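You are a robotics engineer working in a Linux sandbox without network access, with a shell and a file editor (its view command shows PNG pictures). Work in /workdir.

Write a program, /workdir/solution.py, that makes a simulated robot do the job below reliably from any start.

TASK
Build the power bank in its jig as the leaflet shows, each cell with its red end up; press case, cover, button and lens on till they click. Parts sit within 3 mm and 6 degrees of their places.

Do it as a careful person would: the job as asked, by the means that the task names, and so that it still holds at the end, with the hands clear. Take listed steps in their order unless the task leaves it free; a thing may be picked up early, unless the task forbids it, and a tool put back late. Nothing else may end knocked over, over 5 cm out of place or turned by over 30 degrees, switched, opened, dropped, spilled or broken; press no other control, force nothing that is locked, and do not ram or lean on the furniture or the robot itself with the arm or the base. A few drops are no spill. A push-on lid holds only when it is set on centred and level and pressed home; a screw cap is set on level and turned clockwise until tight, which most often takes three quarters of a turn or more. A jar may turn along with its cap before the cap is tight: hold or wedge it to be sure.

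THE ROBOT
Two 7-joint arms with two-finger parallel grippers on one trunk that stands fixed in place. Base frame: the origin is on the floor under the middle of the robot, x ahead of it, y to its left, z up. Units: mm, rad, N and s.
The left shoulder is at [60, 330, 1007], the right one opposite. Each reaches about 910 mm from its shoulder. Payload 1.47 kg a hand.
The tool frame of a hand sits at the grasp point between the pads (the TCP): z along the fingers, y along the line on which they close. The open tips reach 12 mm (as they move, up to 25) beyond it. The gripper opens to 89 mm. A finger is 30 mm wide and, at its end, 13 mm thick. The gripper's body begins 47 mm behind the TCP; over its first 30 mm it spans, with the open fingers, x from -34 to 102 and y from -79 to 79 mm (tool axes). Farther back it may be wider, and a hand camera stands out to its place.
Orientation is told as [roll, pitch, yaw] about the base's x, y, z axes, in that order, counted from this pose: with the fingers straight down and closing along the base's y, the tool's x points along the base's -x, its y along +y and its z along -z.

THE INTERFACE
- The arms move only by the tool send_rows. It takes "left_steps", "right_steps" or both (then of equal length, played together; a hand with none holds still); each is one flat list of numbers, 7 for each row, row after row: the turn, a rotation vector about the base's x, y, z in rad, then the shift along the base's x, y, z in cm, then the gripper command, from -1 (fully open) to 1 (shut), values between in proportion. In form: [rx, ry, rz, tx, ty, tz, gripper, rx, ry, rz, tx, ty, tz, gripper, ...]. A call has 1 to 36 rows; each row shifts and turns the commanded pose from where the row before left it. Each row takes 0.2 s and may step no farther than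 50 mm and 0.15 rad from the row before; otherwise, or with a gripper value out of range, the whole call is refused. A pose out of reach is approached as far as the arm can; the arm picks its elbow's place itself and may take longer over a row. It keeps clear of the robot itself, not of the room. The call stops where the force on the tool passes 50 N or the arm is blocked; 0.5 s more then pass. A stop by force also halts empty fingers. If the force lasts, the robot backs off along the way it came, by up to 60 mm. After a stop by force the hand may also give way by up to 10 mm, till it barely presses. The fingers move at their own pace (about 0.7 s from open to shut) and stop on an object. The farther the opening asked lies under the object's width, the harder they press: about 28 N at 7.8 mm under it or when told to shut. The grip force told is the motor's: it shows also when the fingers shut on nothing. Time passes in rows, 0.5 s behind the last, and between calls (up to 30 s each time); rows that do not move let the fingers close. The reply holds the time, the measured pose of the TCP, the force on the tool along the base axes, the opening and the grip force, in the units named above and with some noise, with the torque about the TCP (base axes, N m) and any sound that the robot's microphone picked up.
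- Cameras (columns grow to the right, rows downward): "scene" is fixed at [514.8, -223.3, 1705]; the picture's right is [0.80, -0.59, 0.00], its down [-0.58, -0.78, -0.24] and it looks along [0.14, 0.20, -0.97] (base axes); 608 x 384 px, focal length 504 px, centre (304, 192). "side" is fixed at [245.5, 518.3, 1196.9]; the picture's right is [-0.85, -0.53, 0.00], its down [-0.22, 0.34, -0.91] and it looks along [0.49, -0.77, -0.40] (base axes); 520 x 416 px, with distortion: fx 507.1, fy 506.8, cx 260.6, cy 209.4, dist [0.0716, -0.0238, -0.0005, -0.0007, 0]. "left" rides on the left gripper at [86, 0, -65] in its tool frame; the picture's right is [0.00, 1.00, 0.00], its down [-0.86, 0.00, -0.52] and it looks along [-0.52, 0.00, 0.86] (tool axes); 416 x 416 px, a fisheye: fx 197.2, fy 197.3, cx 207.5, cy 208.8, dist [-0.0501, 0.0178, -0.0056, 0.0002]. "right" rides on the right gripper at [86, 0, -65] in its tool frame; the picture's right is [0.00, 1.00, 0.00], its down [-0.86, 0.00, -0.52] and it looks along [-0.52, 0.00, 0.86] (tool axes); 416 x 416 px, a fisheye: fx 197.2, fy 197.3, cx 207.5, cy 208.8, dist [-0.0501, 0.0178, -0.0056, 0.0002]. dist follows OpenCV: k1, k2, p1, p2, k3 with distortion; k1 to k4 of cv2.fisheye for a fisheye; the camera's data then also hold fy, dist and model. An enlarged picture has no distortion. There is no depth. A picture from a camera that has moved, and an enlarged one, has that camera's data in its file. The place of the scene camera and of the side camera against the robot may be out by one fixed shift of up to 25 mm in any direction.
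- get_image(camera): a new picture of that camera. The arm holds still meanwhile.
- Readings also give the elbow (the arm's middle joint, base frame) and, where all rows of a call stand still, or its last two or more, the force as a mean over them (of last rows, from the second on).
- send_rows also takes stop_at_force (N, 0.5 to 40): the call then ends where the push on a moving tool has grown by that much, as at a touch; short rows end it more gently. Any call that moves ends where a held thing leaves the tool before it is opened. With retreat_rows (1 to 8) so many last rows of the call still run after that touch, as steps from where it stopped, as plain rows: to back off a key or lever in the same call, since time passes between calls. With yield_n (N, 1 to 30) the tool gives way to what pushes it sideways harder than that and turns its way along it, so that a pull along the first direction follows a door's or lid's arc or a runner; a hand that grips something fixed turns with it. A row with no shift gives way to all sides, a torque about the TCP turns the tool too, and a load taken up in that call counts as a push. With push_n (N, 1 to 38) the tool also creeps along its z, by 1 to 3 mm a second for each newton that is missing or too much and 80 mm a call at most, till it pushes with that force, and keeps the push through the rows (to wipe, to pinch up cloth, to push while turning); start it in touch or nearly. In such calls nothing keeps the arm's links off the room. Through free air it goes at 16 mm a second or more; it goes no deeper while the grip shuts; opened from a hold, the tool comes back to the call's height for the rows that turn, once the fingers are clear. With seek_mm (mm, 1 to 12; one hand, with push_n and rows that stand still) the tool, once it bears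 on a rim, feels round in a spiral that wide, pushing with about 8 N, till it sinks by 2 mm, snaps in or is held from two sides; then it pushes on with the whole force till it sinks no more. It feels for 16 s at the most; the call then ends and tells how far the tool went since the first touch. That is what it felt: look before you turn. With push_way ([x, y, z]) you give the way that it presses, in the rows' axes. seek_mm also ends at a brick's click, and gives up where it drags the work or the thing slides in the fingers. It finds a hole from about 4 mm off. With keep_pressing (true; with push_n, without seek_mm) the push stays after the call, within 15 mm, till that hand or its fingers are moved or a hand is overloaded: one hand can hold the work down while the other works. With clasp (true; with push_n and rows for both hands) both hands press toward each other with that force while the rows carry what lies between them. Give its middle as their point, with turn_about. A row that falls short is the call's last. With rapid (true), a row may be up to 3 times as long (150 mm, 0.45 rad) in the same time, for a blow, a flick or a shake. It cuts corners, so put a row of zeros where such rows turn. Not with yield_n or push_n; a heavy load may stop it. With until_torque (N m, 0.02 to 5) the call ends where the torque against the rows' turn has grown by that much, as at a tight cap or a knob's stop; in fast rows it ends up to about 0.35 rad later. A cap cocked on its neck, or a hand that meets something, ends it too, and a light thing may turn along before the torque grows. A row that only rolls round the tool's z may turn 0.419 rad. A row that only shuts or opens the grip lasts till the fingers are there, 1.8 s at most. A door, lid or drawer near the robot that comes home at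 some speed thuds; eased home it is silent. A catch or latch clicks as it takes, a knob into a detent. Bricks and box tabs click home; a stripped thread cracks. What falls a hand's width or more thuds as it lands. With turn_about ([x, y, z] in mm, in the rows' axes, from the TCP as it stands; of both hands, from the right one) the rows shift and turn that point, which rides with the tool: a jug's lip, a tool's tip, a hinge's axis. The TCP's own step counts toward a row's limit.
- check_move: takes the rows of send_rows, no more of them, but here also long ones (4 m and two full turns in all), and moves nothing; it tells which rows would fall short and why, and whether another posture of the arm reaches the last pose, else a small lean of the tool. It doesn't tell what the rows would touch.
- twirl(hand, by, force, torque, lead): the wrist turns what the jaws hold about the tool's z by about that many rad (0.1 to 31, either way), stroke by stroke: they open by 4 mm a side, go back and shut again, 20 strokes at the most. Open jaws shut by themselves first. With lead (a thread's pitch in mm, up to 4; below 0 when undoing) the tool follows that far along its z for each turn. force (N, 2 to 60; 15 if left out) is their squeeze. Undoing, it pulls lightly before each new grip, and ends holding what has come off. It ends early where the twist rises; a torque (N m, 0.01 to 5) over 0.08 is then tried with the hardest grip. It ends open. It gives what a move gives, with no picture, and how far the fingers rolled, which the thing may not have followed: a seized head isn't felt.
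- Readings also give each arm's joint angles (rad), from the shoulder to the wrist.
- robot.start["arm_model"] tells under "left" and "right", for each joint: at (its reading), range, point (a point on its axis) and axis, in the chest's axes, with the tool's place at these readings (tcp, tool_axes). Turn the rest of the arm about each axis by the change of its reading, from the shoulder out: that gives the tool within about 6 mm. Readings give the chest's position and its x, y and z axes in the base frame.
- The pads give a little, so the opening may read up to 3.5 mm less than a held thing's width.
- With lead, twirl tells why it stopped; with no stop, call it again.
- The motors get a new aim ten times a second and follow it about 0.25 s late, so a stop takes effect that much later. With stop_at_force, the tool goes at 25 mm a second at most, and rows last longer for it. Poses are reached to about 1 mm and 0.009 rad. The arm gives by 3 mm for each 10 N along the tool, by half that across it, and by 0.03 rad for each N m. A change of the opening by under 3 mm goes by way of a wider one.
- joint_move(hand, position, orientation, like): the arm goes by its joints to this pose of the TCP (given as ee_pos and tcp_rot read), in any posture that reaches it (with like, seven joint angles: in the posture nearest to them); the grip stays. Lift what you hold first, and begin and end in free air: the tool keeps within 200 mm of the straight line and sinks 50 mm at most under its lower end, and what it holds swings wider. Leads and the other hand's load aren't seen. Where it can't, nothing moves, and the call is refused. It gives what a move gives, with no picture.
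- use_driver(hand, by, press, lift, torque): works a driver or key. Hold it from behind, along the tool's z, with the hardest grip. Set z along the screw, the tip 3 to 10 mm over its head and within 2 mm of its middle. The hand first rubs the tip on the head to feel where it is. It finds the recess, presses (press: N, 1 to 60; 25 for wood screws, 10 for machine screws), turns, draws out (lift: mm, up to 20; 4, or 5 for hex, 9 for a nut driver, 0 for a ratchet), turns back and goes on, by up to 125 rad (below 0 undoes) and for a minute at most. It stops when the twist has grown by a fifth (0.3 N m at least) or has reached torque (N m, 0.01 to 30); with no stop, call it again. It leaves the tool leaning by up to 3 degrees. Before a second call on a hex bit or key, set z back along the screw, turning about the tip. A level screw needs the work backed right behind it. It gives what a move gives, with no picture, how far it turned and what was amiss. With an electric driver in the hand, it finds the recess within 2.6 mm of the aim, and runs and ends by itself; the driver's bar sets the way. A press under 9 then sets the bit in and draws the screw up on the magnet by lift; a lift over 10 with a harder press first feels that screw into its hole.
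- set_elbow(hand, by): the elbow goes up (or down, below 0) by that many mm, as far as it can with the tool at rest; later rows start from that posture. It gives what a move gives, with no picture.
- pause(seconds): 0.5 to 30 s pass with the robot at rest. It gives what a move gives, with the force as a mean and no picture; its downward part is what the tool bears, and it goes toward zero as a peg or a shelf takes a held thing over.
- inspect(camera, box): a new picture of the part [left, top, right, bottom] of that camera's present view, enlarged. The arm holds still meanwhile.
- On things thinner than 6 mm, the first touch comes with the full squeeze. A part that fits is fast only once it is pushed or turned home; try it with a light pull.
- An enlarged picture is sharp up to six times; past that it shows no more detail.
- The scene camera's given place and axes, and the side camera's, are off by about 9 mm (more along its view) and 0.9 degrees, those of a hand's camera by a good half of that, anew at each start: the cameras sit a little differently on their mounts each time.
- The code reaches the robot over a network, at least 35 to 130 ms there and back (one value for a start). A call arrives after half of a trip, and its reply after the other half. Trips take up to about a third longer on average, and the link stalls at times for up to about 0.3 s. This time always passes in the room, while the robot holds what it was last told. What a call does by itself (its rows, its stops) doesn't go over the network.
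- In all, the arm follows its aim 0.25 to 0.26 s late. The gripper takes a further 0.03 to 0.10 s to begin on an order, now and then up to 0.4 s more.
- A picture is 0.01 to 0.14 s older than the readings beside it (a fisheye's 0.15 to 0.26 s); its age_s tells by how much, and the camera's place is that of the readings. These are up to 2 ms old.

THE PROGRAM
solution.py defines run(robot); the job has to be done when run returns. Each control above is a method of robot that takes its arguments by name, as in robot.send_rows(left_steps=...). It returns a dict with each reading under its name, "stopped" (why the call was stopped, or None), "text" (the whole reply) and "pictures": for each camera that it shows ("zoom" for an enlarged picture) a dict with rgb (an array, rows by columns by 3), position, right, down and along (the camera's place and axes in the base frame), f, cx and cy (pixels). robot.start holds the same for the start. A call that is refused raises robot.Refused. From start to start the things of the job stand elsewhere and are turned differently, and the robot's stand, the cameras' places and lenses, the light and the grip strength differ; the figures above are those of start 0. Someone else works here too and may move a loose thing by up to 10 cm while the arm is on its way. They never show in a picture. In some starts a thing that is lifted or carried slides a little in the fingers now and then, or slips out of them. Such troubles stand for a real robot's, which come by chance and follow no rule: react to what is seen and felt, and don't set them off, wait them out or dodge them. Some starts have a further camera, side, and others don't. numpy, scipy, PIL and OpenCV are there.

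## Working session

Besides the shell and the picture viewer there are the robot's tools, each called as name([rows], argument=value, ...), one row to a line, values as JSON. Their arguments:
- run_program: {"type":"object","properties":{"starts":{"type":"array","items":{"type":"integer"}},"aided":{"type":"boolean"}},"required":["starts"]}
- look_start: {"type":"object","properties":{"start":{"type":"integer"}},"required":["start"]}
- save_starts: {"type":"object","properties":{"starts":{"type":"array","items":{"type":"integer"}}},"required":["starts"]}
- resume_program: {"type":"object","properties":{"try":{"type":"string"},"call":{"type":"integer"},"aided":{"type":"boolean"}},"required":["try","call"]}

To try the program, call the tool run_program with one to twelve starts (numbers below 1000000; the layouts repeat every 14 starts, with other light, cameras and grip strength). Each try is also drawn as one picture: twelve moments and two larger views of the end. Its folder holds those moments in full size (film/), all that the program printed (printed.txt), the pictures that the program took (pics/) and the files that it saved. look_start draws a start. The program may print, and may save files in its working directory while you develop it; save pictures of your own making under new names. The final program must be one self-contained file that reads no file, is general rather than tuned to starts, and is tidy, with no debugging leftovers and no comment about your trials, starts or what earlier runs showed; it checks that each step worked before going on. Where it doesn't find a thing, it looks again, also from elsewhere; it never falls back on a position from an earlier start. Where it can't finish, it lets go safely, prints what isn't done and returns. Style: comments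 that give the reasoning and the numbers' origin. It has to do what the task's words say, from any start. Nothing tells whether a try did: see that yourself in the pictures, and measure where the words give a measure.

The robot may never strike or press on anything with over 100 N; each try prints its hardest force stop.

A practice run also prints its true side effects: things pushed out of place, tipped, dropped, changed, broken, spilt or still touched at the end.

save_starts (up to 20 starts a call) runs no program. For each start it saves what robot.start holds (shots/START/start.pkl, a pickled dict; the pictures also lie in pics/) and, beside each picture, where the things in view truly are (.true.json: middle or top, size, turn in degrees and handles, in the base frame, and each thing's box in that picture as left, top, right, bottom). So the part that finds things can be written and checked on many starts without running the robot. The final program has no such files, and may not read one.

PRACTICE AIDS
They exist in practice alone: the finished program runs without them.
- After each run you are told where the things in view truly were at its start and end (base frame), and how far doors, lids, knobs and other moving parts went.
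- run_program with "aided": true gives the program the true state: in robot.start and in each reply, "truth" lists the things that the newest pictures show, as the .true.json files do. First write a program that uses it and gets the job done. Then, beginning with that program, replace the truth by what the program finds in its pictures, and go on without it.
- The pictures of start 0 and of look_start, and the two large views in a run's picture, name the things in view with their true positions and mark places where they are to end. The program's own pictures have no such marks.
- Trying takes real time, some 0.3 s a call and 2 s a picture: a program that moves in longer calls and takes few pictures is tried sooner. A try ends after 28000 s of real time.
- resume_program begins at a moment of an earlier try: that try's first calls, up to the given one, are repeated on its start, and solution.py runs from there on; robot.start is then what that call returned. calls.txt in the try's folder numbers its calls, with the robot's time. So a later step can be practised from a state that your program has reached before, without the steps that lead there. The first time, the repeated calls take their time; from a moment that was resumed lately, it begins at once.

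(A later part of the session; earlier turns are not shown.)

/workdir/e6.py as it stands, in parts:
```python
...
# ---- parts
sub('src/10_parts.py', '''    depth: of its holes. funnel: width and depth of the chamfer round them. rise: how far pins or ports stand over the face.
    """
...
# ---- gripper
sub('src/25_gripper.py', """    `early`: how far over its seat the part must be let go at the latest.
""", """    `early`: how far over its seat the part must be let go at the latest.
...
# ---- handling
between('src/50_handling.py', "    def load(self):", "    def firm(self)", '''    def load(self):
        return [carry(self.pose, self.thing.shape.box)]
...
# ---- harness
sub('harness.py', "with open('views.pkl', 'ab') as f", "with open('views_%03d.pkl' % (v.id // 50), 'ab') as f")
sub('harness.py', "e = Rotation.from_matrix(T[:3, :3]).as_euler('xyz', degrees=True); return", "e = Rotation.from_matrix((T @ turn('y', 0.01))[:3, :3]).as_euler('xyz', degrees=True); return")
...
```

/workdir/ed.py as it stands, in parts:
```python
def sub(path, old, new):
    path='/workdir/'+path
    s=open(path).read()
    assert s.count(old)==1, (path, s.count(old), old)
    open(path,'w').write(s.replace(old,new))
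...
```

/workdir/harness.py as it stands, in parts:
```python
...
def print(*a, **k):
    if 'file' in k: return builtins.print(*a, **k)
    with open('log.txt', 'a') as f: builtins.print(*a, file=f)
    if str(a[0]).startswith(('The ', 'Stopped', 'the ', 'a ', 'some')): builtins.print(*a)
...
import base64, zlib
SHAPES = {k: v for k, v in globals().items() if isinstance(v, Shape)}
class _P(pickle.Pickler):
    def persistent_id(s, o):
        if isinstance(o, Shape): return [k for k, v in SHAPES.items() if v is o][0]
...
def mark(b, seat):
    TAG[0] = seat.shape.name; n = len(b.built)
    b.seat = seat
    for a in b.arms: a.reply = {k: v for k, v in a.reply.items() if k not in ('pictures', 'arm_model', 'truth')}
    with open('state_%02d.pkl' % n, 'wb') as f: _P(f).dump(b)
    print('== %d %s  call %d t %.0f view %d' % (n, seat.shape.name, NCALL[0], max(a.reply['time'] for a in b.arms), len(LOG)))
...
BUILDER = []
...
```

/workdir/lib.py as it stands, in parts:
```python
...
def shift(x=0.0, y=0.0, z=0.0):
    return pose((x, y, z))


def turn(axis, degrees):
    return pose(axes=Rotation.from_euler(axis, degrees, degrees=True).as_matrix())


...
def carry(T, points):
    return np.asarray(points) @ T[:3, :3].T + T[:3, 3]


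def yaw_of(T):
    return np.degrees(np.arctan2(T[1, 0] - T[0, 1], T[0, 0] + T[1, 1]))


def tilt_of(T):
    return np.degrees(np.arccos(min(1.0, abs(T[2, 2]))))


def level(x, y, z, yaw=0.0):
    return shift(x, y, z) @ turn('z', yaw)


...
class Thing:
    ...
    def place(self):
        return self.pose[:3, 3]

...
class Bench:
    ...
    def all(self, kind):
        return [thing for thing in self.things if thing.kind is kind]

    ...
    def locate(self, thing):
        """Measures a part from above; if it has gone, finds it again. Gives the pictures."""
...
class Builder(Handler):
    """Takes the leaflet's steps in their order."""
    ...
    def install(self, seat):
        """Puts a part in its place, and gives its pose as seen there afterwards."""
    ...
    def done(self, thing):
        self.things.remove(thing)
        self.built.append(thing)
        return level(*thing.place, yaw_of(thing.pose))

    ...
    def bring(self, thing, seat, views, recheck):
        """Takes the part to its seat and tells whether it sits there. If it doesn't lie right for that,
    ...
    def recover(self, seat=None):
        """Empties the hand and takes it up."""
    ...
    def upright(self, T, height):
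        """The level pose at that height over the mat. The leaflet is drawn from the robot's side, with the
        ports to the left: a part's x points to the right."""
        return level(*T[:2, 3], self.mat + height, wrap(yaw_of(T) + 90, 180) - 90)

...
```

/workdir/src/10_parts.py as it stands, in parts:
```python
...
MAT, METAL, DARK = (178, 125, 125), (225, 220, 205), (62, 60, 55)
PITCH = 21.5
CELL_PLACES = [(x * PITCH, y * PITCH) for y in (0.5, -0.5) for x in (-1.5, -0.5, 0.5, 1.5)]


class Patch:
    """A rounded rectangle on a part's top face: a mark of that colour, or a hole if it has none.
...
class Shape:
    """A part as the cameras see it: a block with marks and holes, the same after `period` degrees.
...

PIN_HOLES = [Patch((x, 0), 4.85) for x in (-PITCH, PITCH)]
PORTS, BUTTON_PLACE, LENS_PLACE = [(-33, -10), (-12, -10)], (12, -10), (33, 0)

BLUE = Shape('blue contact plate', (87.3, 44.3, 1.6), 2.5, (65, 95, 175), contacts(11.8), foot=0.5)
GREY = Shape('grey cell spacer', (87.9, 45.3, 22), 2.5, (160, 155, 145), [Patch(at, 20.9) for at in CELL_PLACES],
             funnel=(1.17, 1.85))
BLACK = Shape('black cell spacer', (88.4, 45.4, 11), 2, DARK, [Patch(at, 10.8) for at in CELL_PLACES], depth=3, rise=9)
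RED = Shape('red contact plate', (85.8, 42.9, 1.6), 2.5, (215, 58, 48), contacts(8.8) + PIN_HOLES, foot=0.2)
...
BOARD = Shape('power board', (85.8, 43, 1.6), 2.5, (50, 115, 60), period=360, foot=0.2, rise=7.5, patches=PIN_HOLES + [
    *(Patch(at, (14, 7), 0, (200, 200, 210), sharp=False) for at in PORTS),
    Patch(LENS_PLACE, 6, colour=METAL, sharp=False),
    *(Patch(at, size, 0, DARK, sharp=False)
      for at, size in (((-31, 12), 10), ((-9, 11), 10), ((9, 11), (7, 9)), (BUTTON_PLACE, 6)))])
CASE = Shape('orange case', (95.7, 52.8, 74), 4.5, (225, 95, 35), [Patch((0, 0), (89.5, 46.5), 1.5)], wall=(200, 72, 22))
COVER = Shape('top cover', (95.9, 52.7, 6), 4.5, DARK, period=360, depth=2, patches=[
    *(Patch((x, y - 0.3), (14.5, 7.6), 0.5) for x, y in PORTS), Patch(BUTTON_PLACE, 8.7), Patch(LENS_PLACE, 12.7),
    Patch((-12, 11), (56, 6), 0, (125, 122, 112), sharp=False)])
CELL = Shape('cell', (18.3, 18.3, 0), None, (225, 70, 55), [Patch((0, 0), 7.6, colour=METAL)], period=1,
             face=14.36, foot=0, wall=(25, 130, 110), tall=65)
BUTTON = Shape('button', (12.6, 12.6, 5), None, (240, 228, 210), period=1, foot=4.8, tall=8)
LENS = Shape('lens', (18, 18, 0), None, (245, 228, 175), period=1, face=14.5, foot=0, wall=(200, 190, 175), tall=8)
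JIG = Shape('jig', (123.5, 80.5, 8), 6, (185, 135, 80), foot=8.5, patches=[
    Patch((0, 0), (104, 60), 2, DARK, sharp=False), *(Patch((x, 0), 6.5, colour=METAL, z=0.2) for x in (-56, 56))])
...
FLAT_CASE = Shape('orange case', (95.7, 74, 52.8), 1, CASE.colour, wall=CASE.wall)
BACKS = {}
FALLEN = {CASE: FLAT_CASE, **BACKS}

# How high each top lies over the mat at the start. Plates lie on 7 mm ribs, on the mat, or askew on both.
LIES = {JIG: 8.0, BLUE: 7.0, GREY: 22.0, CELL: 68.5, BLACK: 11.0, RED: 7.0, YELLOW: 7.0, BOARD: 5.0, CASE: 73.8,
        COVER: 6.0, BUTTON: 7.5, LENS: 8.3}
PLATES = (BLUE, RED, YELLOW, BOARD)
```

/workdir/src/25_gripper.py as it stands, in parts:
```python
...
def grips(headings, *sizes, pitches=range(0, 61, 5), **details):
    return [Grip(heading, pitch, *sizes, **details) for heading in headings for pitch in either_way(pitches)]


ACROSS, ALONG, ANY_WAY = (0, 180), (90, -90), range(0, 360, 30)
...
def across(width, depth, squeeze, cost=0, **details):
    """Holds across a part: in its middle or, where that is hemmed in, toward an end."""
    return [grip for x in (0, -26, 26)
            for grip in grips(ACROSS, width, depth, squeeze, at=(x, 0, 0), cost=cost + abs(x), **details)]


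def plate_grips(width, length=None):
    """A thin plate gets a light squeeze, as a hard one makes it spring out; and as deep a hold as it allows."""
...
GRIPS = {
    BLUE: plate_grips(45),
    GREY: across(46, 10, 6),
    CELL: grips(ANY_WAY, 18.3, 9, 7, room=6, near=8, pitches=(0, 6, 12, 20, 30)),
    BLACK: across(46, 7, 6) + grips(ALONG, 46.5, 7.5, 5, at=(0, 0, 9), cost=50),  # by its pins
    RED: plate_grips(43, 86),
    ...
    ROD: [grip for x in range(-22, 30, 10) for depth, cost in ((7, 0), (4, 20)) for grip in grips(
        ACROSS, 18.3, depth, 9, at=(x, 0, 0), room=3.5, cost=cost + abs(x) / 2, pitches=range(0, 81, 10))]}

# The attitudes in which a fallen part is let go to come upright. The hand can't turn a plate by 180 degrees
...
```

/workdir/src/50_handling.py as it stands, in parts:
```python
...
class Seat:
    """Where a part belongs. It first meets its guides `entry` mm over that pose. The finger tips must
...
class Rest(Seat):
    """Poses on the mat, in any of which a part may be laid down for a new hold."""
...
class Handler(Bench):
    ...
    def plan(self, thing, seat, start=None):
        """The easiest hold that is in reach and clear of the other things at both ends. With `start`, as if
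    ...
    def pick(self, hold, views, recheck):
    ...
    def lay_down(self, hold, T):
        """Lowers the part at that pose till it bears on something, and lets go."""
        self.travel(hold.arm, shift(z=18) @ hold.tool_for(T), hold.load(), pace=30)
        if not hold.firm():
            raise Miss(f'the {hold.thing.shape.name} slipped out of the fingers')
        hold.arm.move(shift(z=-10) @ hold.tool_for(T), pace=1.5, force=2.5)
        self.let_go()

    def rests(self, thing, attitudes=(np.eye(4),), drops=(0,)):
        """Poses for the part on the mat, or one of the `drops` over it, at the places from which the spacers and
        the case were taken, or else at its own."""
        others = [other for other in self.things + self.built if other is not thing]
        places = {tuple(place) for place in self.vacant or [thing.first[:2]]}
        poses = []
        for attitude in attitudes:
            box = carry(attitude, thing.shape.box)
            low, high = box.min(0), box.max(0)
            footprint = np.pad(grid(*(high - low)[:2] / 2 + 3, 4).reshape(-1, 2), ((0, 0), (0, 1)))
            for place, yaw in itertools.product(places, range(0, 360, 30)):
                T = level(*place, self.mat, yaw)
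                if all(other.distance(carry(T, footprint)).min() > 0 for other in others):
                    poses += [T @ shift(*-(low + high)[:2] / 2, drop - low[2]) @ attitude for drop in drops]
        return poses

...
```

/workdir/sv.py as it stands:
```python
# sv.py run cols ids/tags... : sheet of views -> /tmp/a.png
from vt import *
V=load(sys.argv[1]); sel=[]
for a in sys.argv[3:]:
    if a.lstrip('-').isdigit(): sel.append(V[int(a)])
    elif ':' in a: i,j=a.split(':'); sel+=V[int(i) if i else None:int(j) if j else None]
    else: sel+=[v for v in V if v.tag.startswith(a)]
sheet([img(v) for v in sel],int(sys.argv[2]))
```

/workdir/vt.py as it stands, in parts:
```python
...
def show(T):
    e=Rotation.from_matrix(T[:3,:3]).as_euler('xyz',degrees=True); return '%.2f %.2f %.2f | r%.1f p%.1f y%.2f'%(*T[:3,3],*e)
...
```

View /tmp/a.png

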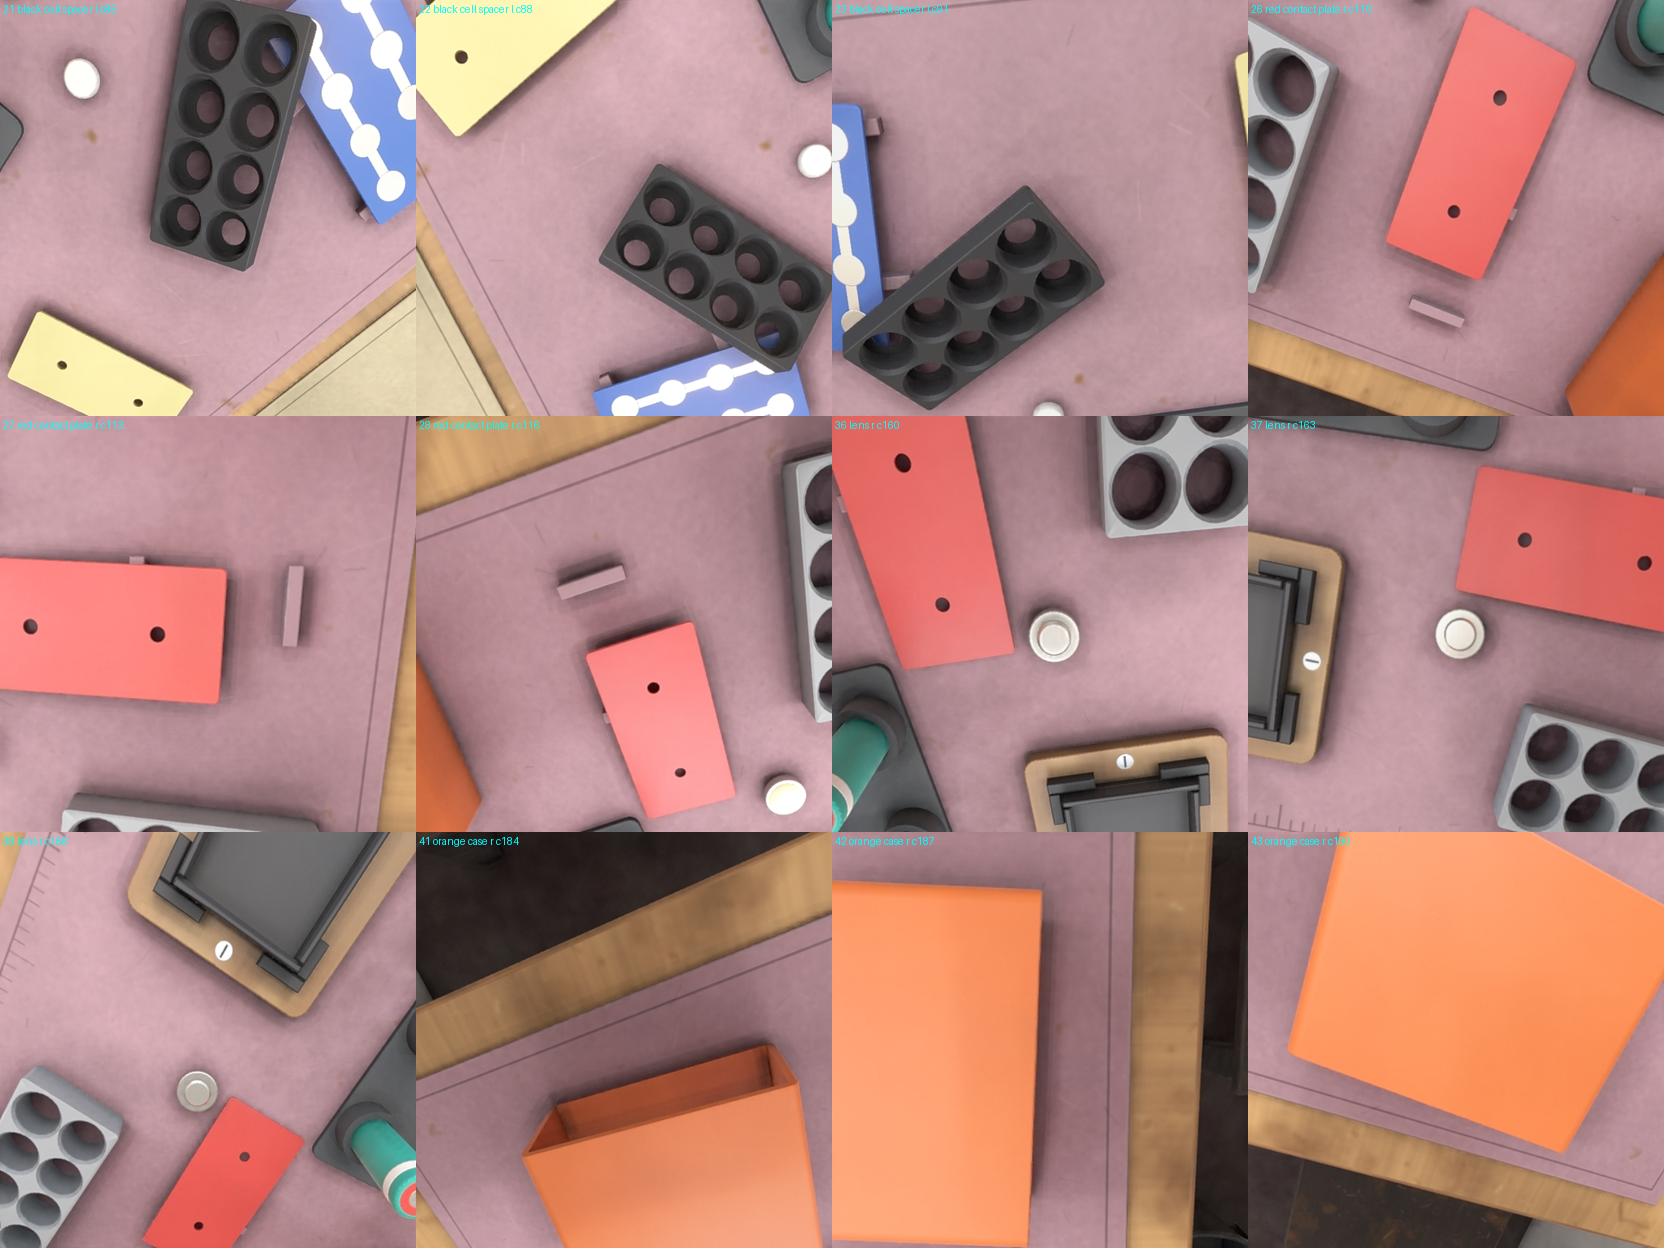

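```bash
cd /workdir && python3 sv.py 31.26 4 24 25 26 29 30 31 35 36 37 43 44 45
```

```text
(no output)
```

View /tmp/a.png

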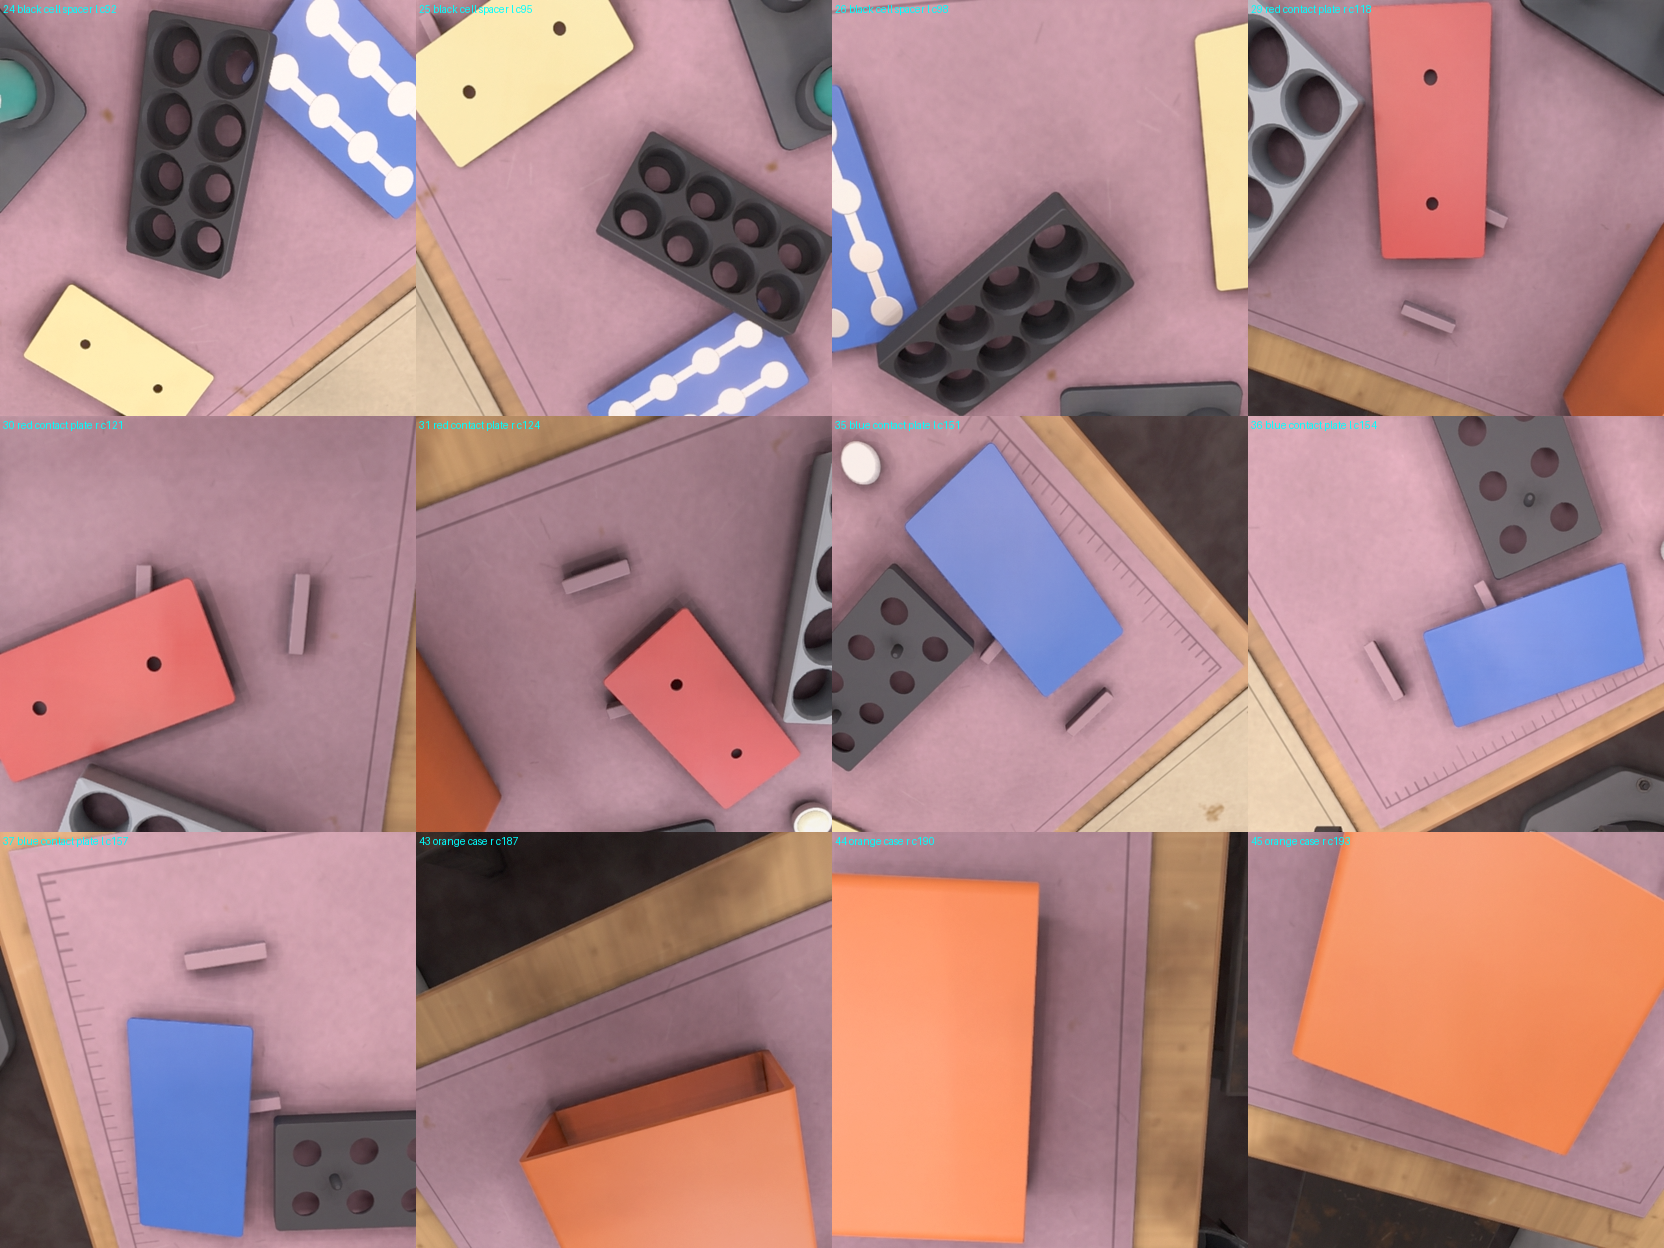

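```bash
cd /workdir && cat ed.py flake.py && cat > e7.py <<'EOF'
from ed import *
sub('src/10_parts.py', '''COVER = Shape('top cover', (95.9, 52.7, 6), 4.5, DARK, period=360, depth=2, patches=[
    *(Patch((x, y - 0.3), (14.5, 7.6), 0.5) for x, y in PORTS), Patch(BUTTON_PLACE, 8.7), Patch(LENS_PLACE, 12.7),
    Patch((-12, 11), (56, 6), 0, (125, 122, 112), sharp=False)])
''', '''COVER = Shape('top cover', (95.9, 52.7, 6), 4.5, DARK, period=360, depth=2,
              patches=cover_holes(1) + [Patch((-12, 11), (56, 6), 0, (125, 122, 112), sharp=False)])
''')
sub('src/10_parts.py', '''PIN_HOLES = [Patch((x, 0), 4.85) for x in (-PITCH, PITCH)]
PORTS, BUTTON_PLACE, LENS_PLACE = [(-33, -10), (-12, -10)], (12, -10), (33, 0)

''', '''def cover_holes(side):
    """As seen from above (1) or from below (-1)."""
    slots = [Patch((x, side * (y - 0.3)), (14.5, 7.6), 0.5) for x, y in PORTS]
    return slots + [Patch(np.multiply(BUTTON_PLACE, (1, side)), 8.7), Patch(LENS_PLACE, 12.7)]


''')
sub('src/10_parts.py', '''for x in (-1.5, -0.5, 0.5, 1.5)]
''', '''for x in (-1.5, -0.5, 0.5, 1.5)]
PORTS, BUTTON_PLACE, LENS_PLACE = [(-33, -10), (-12, -10)], (12, -10), (33, 0)
''')
sub('src/10_parts.py', '''BLUE = Shape('blue''', '''PIN_HOLES = [Patch((x, 0), 4.85) for x in (-PITCH, PITCH)]
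POCKETS = [Patch(at, 20.9) for at in CELL_PLACES]
BLUE = Shape('blue''')
sub('src/10_parts.py', '''(160, 155, 145), [Patch(at, 20.9) for at in CELL_PLACES],
             funnel=(1.17, 1.85))''', '''(160, 155, 145), POCKETS, funnel=(1.17, 1.85))''')
sub('src/10_parts.py', '''BACKS = {}
''', '''BACKS = {
    BLUE: Shape(BLUE.name, BLUE.size, 2.5, BLUE.colour, foot=0.5),
    BLACK: Shape(BLACK.name, BLACK.size, 2, DARK, POCKETS, funnel=GREY.funnel, depth=30, tall=20),
    RED: Shape(RED.name, RED.size, 2.5, RED.colour, PIN_HOLES, foot=0.2),
    BOARD: Shape(BOARD.name, BOARD.size, 2.5, BOARD.colour, PIN_HOLES, foot=0.2, tall=9),
    COVER: Shape(COVER.name, (95.9, 52.7, 2), 4.5, DARK, cover_holes(-1), period=360, rise=4),
    BUTTON: Shape(BUTTON.name, BUTTON.size, None, BUTTON.colour, [Patch((0, 0), 8, colour=METAL, z=3)], 1, foot=4.8, rise=3),
    LENS: Shape(LENS.name, (18, 18, 5), None, LENS.wall, [Patch((0, 0), 12, colour=METAL, z=3)], 1, foot=4.8, rise=3)}
''')
sub('src/25_gripper.py', '''        ACROSS, 18.3, depth, 9, at=(x, 0, 0), room=3.5, cost=cost + abs(x) / 2, pitches=range(0, 81, 10))]}
''', '''        ACROSS, 18.3, depth, 9, at=(x, 0, 0), room=3.5, cost=cost + abs(x) / 2, pitches=range(0, 81, 10))],
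    **{BACKS[plate]: plate_grips(plate.size[1]) for plate in (BLUE, RED, BOARD)},
    BACKS[BLACK]: across(46, 7, 6),
    BACKS[COVER]: [grip for x in (0, -26, 26) for grip in grips(ACROSS, 46, 3.6, 4, at=(x, 0, 4), room=3.5, cost=abs(x))],  # its lip
    **{BACKS[knob]: grips(ANY_WAY, knob.size[0], 4.6, 7, room=3.5, near=3, pitches=(45, 50, 55, 60)) for knob in (BUTTON, LENS)}}
''')
sub('src/50_handling.py', '''            box = carry(attitude, thing.shape.box)
''', '''            box = carry(attitude, thing.shape.box)
            if attitude[2, 2] < -0.1:  # it topples on by some 70 % of its length
                box = np.vstack([box, box + 0.7 * thing.shape.size[0] * attitude[:3, 2] * (1, 1, 0)])
''')
EOF
python3 e7.py && cat > d15.py <<'EOF'
def flip(self, th):
    kind = th.kind
    views = self.locate(th)
    att = [turn('x', 90), turn('x', -90)] if kind is CASE else [turn(ax, a) for ax in 'xy' for a in ((135, -135) if kind is GREY else (115, -115))]
    old = GRIPS[kind]
    if kind.round: GRIPS[kind] = grips(ANY_WAY, GRIPS[kind][0].width, GRIPS[kind][0].depth, 7, room=3.5, near=3, pitches=range(40, 61, 5))
    goal = Rest(self.rests(th, att, (0,) if kind is CASE else (0, 20, 40)), self.mat)
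    hold = self.plan(th, goal)
    GRIPS[kind] = old
    if not hold: print('FLIP no hold', len(goal.poses)); return False
    print('  FLIP plan', hold.arm.side, 'w', hold.grip.width, 'depth', hold.grip.depth, 'pitch', hold.grip.pitch, 'at', hold.grip.at, 'tilt %.0f %.0f' % (tilt_of(hold.start @ hold.grip.pose), tilt_of(hold.goal @ hold.grip.pose)), show(hold.start), '->', show(hold.goal))
    self.pick(hold, views, False)
    self.lay_down(hold, hold.goal)
    return True
def _turn_all(self):
    BUILDER.append(self)
    jig, rim = self.all(JIG)[0], self.mat + 19.6
    self.locate(jig)
    self.install(Seat(BLUE, self.upright(jig.pose, 13.2), 8.2, rim))
    grey = self.upright(self.install(Seat(GREY, self.upright(jig.pose, 35.4), 6.4, rim)), 35.4)
    th = self.all(BLACK)[0]; views = self.locate(th)
    hold = self.plan(th, Seat(BLACK, grey @ shift(z=11), 1)); self.pick(hold, views, False); self.lay_down(hold, hold.goal); self.done(th)
    orders = [[COVER, BOARD, BUTTON], [BOARD, LENS, CASE], [BUTTON, COVER, RED]]
    for kind in orders[int(self.things[0].place[0] * 1000) % 3]:
        th = self.all(kind)[0]; mark(self, Seat(kind, th.pose, 0)); home = th.pose
        try:
            if not flip(self, th): continue
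        except Miss as m:
            print('miss', m); self.recover(); continue
        for k in range(5):
            try:
                views = self.locate(th)
                print('  LOCATED', 'front' if th.shape is kind else 'FALLEN', show(th.pose), [v.id for v in views])
                if th.shape is kind:
                    hold = self.plan(th, Rest([level(*home[:2, 3], self.mat + LIES[kind] + 1, yaw_of(home) + a) for a in (0, 180)], self.mat))
                    if hold: self.pick(hold, views, False); self.lay_down(hold, hold.goal)
                    break
                self.bring(th, None, views, False)
            except Miss as m:
                print('miss', m); self.recover()
            except Failure as m:
                print('FAIL', m); self.recover(); break
Builder.steps = _turn_all
EOF
./build.sh d15.py && python3 flake.py
```

```text
def sub(path, old, new):
    path='/workdir/'+path
    s=open(path).read()
    assert s.count(old)==1, (path, s.count(old), old)
    open(path,'w').write(s.replace(old,new))
def between(path, a, b, new):
    path='/workdir/'+path
    s=open(path).read(); i=s.index(a); j=s.index(b,i+1) if b else len(s)
    open(path,'w').write(s[:i]+new+s[j:])
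import ast, builtins, sys, symtable, re
src=open('lib.py').read()
top=symtable.symtable(src,'lib','exec')
glob={s.get_name() for s in top.get_symbols() if s.is_assigned() or s.is_imported()}
used=set()
def walk(t):
    for s in t.get_symbols():
        if s.is_referenced() and (s.is_global() or t is top):
            used.add(s.get_name())
            if s.get_name() not in glob and not hasattr(builtins,s.get_name()): print('undefined',s.get_name(),'in',t.get_name())
        if t is not top and t.get_type()=='function' and s.is_local() and not s.is_referenced() and s.get_name() not in('_','self') and not s.get_name().startswith('.'):
            kids=[c for c in t.get_children()]
            def free(c): return s.get_name() in c.get_identifiers() or any(free(k) for k in c.get_children())
            if not any(free(c) for c in kids): print('unused local',s.get_name(),'in',t.get_name(),t.get_lineno())
    for c in t.get_children(): walk(c)
walk(top)
print('unused globals',glob-used)
tree=ast.parse(src)
defs={n.name for n in ast.walk(tree) if isinstance(n,ast.FunctionDef)}
stores={n.attr for n in ast.walk(tree) if isinstance(n,ast.Attribute) and isinstance(n.ctx,ast.Store)}
loads={n.attr for n in ast.walk(tree) if isinstance(n,ast.Attribute) and isinstance(n.ctx,ast.Load)}
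cls={t.id for c in ast.walk(tree) if isinstance(c,ast.ClassDef) for n in c.body if isinstance(n,ast.Assign) for t in n.targets}
print('unused methods',[d for d in defs if d not in loads and d not in used and not d.startswith('__') and d not in glob])
print('unused attrs',stores-loads)
own={n.attr for n in ast.walk(tree) if isinstance(n,ast.Attribute) and isinstance(n.ctx,ast.Load) and isinstance(n.value,ast.Name) and n.value.id in('self','arm','thing','hold','grip','seat','shape','view','other','builder','cell','patch')}
print('unknown attrs',own-defs-stores-cls)
print('long lines',[(i+1,len(l)) for i,l in enumerate(src.split('\n')) if len(l)>130])
unused local diameter in contacts 179
unused local places in search 362
unused local views in climb 382
unused local shape in climb 382
unused local T in misses 472
unused local scale in misses 472
unused local pitches in grips 620
unused local sizes in grips 620
unused local details in grips 620
unused local width in across 629
unused local depth in across 629
unused local squeeze in across 629
unused local cost in across 629
unused local details in across 629
unused local details in wall_grips 644
unused local distance in all_round 995
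unused local way in all_round 995
unused local azimuth in calibrate 1026
unused local side in calibrate 1026
unused local points in calibrate 1026
unused local kind in all 1036
unused local others in matches 1095
unused local reach in examine 1162
unused local heights in examine 1162
unused local alike in plan 1263
unused local arm in put_back 1547
unused local spacer in fill 1595
unused local done in run 1639
unused globals {'run'}
unused methods ['look', 'spectrum', 'scores', 'correlate', 'misses']
unused attrs {'pitch'}
unknown attrs set()
long lines [(445, 134), (670, 133), (1098, 132), (1397, 131)]
```

run_program(starts=[19,26,20,22])

```text
start 19: the program crashed; ended at 376 s after 186 calls; force stops 0; side effects: none; picture: runs/032_start19/film.png
truly, at the start (base frame, mm): blue contact plate middle [557.0, 57.0, 744.0], turned -85.0 degrees; grey cell spacer middle [566.0, -299.0, 748.0], turned -94.0 degrees; round cell middle [726.0, -49.0, 773.0], turned -86.0 degrees; round cell middle [729.0, -99.0, 773.0], turned -86.0 degrees; round cell middle [732.0, -149.0, 773.0], turned -86.0 degrees; round cell middle [735.0, -199.0, 773.0], turned -86.0 degrees; round cell middle [678.0, -52.0, 773.0], turned -86.0 degrees; round cell middle [681.0, -102.0, 773.0], turned -86.0 degrees; round cell middle [684.0, -152.0, 773.0], turned -86.0 degrees; round cell middle [687.0, -202.0, 773.0], turned -86.0 degrees; black cell spacer middle [645.0, 56.0, 747.0], turned -99.0 degrees; red contact plate middle [649.0, -301.0, 745.0], turned -102.0 degrees; insulating plate middle [733.0, 66.0, 745.0], turned -77.0 degrees; power board middle [844.0, -25.0, 747.0], turned -81.0 degrees; orange case middle [765.0, -301.0, 774.0], turned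 -93.0 degrees; top cover middle [804.0, -148.0, 740.0], turned -74.0 degrees
truly, at the end (base frame, mm): blue contact plate middle [592.0, -118.0, 750.0], turned -91.0 degrees; grey cell spacer middle [593.0, -118.0, 762.0], turned -90.0 degrees; round cell middle [726.0, -49.0, 773.0], turned -86.0 degrees; round cell middle [729.0, -99.0, 773.0], turned -86.0 degrees; round cell middle [732.0, -149.0, 773.0], turned -86.0 degrees; round cell middle [735.0, -199.0, 773.0], turned -86.0 degrees; round cell middle [678.0, -52.0, 773.0], turned -86.0 degrees; round cell middle [681.0, -102.0, 773.0], turned -86.0 degrees; round cell middle [684.0, -152.0, 773.0], turned -86.0 degrees; round cell middle [687.0, -202.0, 773.0], turned -86.0 degrees; black cell spacer middle [592.0, -118.0, 782.0], turned -90.0 degrees; red contact plate middle [572.0, -291.0, 738.0], turned 61.0 degrees; insulating plate middle [733.0, 66.0, 745.0], turned -77.0 degrees; power board middle [844.0, -25.0, 747.0], turned -81.0 degrees; orange case middle [765.0, -301.0, 774.0], turned -93.0 degrees; top cover middle [804.0, -148.0, 740.0], turned -74.0 degrees
Traceback (most recent call last):
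  File "solution.py", line 1656, in run
    builder.steps()
    ~~~~~~~~~~~~~^^
  File "solution.py", line 1801, in _turn_all
    views = self.locate(th)
  File "solution.py", line 1132, in locate
    if views := self.track_down(thing, spot):
                ~~~~~~~~~~~~~~~^^^^^^^^^^^^^
  File "solution.py", line 1157, in track_down
    if not self.examine(thing, views, spot, 60, range(2, 116, 7)):
           ~~~~~~~~~~~~^^^^^^^^^^^^^^^^^^^^^^^^^^^^^^^^^^^^^^^^^^
  File "solution.py", line 1185, in examine
    T, quality = fit(views, shape, T, leeway(shape, True))
                 ~~~^^^^^^^^^^^^^^^^^^^^^^^^^^^^^^^^^^^^^^
  File "solution.py", line 1734, in fit
    with open('fits.pkl', 'ab') as f: pickle.dump(dict(views=[v.id for v in views], shape=[k for k, v in SHAPES.items() if v is shape][0], guess=guess, leeway=leeway, kw=kw, T=T, q=q), f)
                                                                                          ~~~~~~~~~~~~~~~~~~~~~~~~~~~~~~~~~~~~~~~~~~~~^^^
IndexError: list index out of range

start 26: the program ran to its end; ended at 525 s after 224 calls; force stops 0; side effects: none; picture: runs/032_start26/film.png
truly, at the start (base frame, mm): blue contact plate middle [573.0, 58.0, 745.0], turned -82.0 degrees; grey cell spacer middle [569.0, -294.0, 748.0], turned -109.0 degrees; round cell middle [711.0, -41.0, 773.0], turned -93.0 degrees; round cell middle [709.0, -91.0, 773.0], turned -93.0 degrees; round cell middle [707.0, -141.0, 773.0], turned -93.0 degrees; round cell middle [705.0, -191.0, 773.0], turned -93.0 degrees; round cell middle [663.0, -39.0, 773.0], turned -93.0 degrees; round cell middle [661.0, -89.0, 773.0], turned -93.0 degrees; round cell middle [659.0, -139.0, 773.0], turned -93.0 degrees; round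 cell middle [657.0, -189.0, 773.0], turned -93.0 degrees; black cell spacer middle [653.0, 54.0, 747.0], turned -80.0 degrees; red contact plate middle [649.0, -296.0, 745.0], turned -100.0 degrees; insulating plate middle [728.0, 69.0, 744.0], turned -83.0 degrees; power board middle [775.0, -59.0, 742.0], turned -75.0 degrees; orange case middle [764.0, -295.0, 774.0], turned -87.0 degrees; top cover middle [846.0, -195.0, 740.0], turned -94.0 degrees
truly, at the end (base frame, mm): 
The power bank is built.

start 20: the program crashed; ended at 343 s after 175 calls; force stops 0; side effects: none; picture: runs/032_start20/film.png
truly, at the start (base frame, mm): blue contact plate middle [594.0, 61.0, 744.0], turned -86.0 degrees; grey cell spacer middle [569.0, -294.0, 748.0], turned -69.0 degrees; round cell middle [709.0, -55.0, 773.0], turned -83.0 degrees; round cell middle [715.0, -104.0, 773.0], turned -83.0 degrees; round cell middle [721.0, -154.0, 773.0], turned -83.0 degrees; round cell middle [726.0, -204.0, 773.0], turned -83.0 degrees; round cell middle [661.0, -60.0, 773.0], turned -83.0 degrees; round cell middle [667.0, -110.0, 773.0], turned -83.0 degrees; round cell middle [673.0, -160.0, 773.0], turned -83.0 degrees; round cell middle [679.0, -209.0, 773.0], turned -83.0 degrees; black cell spacer middle [669.0, 50.0, 747.0], turned -95.0 degrees; red contact plate middle [666.0, -301.0, 745.0], turned -87.0 degrees; insulating plate middle [760.0, 70.0, 744.0], turned -92.0 degrees; power board middle [853.0, 1.0, 746.0], turned -90.0 degrees; orange case middle [776.0, -300.0, 774.0], turned -89.0 degrees; top cover middle [837.0, -173.0, 740.0], turned -78.0 degrees
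truly, at the end (base frame, mm): blue contact plate middle [592.0, -119.0, 750.0], turned -89.0 degrees; grey cell spacer middle [593.0, -118.0, 762.0], turned -90.0 degrees; round cell middle [709.0, -55.0, 773.0], turned -83.0 degrees; round cell middle [715.0, -104.0, 773.0], turned -83.0 degrees; round cell middle [721.0, -154.0, 773.0], turned -83.0 degrees; round cell middle [726.0, -204.0, 773.0], turned -83.0 degrees; round cell middle [661.0, -60.0, 773.0], turned -83.0 degrees; round cell middle [667.0, -110.0, 773.0], turned -83.0 degrees; round cell middle [673.0, -160.0, 773.0], turned -83.0 degrees; round cell middle [679.0, -209.0, 773.0], turned -83.0 degrees; black cell spacer middle [593.0, -118.0, 782.0], turned -90.0 degrees; red contact plate middle [666.0, -301.0, 745.0], turned -87.0 degrees; insulating plate middle [760.0, 70.0, 744.0], turned -92.0 degrees; power board middle [663.0, 42.0, 740.0], turned -32.0 degrees; orange case middle [776.0, -300.0, 774.0], turned -89.0 degrees; top cover middle [837.0, -173.0, 740.0], turned -78.0 degrees
Traceback (most recent call last):
  File "solution.py", line 1656, in run
    builder.steps()
    ~~~~~~~~~~~~~^^
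  File "solution.py", line 1801, in _turn_all
    views = self.locate(th)
  File "solution.py", line 1132, in locate
    if views := self.track_down(thing, spot):
                ~~~~~~~~~~~~~~~^^^^^^^^^^^^^
  File "solution.py", line 1157, in track_down
    if not self.examine(thing, views, spot, 60, range(2, 116, 7)):
           ~~~~~~~~~~~~^^^^^^^^^^^^^^^^^^^^^^^^^^^^^^^^^^^^^^^^^^
  File "solution.py", line 1185, in examine
    T, quality = fit(views, shape, T, leeway(shape, True))
                 ~~~^^^^^^^^^^^^^^^^^^^^^^^^^^^^^^^^^^^^^^
  File "solution.py", line 1734, in fit
    with open('fits.pkl', 'ab') as f: pickle.dump(dict(views=[v.id for v in views], shape=[k for k, v in SHAPES.items() if v is shape][0], guess=guess, leeway=leeway, kw=kw, T=T, q=q), f)
                                                                                          ~~~~~~~~~~~~~~~~~~~~~~~~~~~~~~~~~~~~~~~~~~~~^^^
IndexError: list index out of range

start 22: the program ran to its end; ended at 289 s after 153 calls; force stops 0; side effects: none; picture: runs/032_start22/film.png
truly, at the start (base frame, mm): blue contact plate middle [565.0, 61.0, 745.0], turned -92.0 degrees; grey cell spacer middle [586.0, -291.0, 748.0], turned -82.0 degrees; round cell middle [700.0, -59.0, 773.0], turned -81.0 degrees; round cell middle [708.0, -109.0, 773.0], turned -81.0 degrees; round cell middle [716.0, -158.0, 773.0], turned -81.0 degrees; round cell middle [723.0, -208.0, 773.0], turned -81.0 degrees; round cell middle [652.0, -67.0, 773.0], turned -81.0 degrees; round cell middle [660.0, -116.0, 773.0], turned -81.0 degrees; round cell middle [668.0, -166.0, 773.0], turned -81.0 degrees; round cell middle [676.0, -215.0, 773.0], turned -81.0 degrees; black cell spacer middle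 [650.0, 33.0, 747.0], turned -95.0 degrees; red contact plate middle [675.0, -301.0, 744.0], turned -90.0 degrees; insulating plate middle [774.0, 57.0, 742.0], turned -101.0 degrees; power board middle [786.0, -59.0, 742.0], turned -90.0 degrees; orange case middle [755.0, -303.0, 774.0], turned -90.0 degrees; top cover middle [800.0, -168.0, 740.0], turned -90.0 degrees
truly, at the end (base frame, mm): blue contact plate middle [592.0, -119.0, 750.0], turned -90.0 degrees; grey cell spacer middle [593.0, -119.0, 762.0], turned -90.0 degrees; round cell middle [700.0, -59.0, 773.0], turned -81.0 degrees; round cell middle [708.0, -109.0, 773.0], turned -81.0 degrees; round cell middle [716.0, -158.0, 773.0], turned -81.0 degrees; round cell middle [723.0, -208.0, 773.0], turned -81.0 degrees; round cell middle [652.0, -67.0, 773.0], turned -81.0 degrees; round cell middle [660.0, -116.0, 773.0], turned -81.0 degrees; round cell middle [668.0, -166.0, 773.0], turned -81.0 degrees; round cell middle [676.0, -215.0, 773.0], turned -81.0 degrees; black cell spacer middle [593.0, -119.0, 782.0], turned -90.0 degrees; red contact plate middle [675.0, -301.0, 744.0], turned -90.0 degrees; insulating plate middle [774.0, 57.0, 742.0], turned -101.0 degrees; power board middle [786.0, -59.0, 742.0], turned -90.0 degrees; orange case middle [755.0, -303.0, 774.0], turned -90.0 degrees; top cover middle [800.0, -168.0, 740.0], turned -90.0 degrees
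The power bank is built.
```

```bash
cd /workdir && python3 - <<'EOF'
from ed import *
sub('harness.py', "if isinstance(v, Shape)}\n", "if isinstance(v, Shape)}\nSHAPES.update({'BACK_' + k: BACKS[v] for k, v in list(SHAPES.items()) if v in BACKS})\n")
EOF
for s in 19 20 22 26; do echo "--- $s"; awk '/^== 3/{p=1} p' runs/032_start$s/log.txt | cut -c1-190; done; python3 sv.py 32.20 3 -3 -2 -1
```

```text
--- 19
== 3 button  call 152 t 297 view 33
FLIP no hold 288
== 3 top cover  call 156 t 307 view 34
FLIP no hold 228
== 3 red contact plate  call 159 t 315 view 35
  FLIP plan right w 43 depth 4.0 pitch 55 at [0. 0. 0.] tilt 55 60 649.19 -300.44 745.57|r-0.2 p-0.0 y78.3 -> 552.37 -322.30 816.68|r-180.0 p65.0 y-120.0
  closed 42.8 7.6 [0.7 0.5 0.6] off [ 1.35 -0.19  0.43]
--- 20
== 3 top cover  call 143 t 274 view 30
FLIP no hold 288
== 3 power board  call 147 t 283 view 31
  FLIP plan left w 35 depth 5.2 pitch 60 at [-22.5 -10.    7.5] tilt 60 55 852.87 1.09 743.50|r-0.4 p-5.6 y-89.5 -> 653.69 23.64 800.18|r-115.0 p-0.0 y-30.0
  closed 34.7 14.2 [0.2 0.4 0. ] off [-0.52 -0.11  1.03]
--- 22
== 3 top cover  call 140 t 257 view 32
FLIP no hold 288
== 3 power board  call 144 t 267 view 33
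FLIP no hold 288
== 3 button  call 147 t 271 view 34
FLIP no hold 288
The power bank is built.
--- 26
== 3 power board  call 139 t 269 view 32
FLIP no hold 252
== 3 lens  call 143 t 279 view 33
FLIP no hold 288
== 3 orange case  call 146 t 284 view 34
  FLIP plan right w 3.2 depth 13 pitch 50 at [-46.4   0.    0. ] tilt 50 40 764.22 -295.17 811.07|r-0.0 p0.0 y93.1 -> 600.77 -312.37 763.63|r90.0 p0.0 y60.0
  closed 2.8 24.7 [-0.9 -0.3  0.1] off [-0.66  0.   -1.12]
  examine FALLEN 0.64 0.71 566.99 -293.91 786.75|r0.7 p-0.2 y58.3 views [36, 37, 38]
  examine FALLEN 0.69 0.72 566.86 -294.41 789.01|r-0.6 p0.2 y58.2 views [39, 40, 41]
  LOCATED FALLEN 566.86 -294.41 789.01|r-0.6 p0.2 y58.2 [39, 40, 41]
  plan Rest right cost 70 w 3.2 depth 13 pitch -30 at [-46.4   0.    0. ] tilt 61 566.86 -294.41 789.01|r-0.6 p0.2 y58.2 -> 591.59 -307.07 774.23|r90.0 p0.0 y60.0
  closed 2.8 24.8 [-0.5 -0.3 -0.5] off [-0.42 -0.03  0.14]
  examine front 0.73 0.99 569.09 -293.84 810.91|r0.1 p0.1 y60.1 views [42, 43, 44]
  examine front 0.80 0.99 569.12 -293.73 810.88|r-0.2 p0.2 y60.1 views [45, 46, 47]
  LOCATED front 569.12 -293.73 810.88|r-0.2 p0.2 y60.1 [45, 46, 47]
  closed 52.9 27.6 [ 0.2  0.4 -0.3] off [ 0.16 -0.7   1.05]
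The power bank is built.
```

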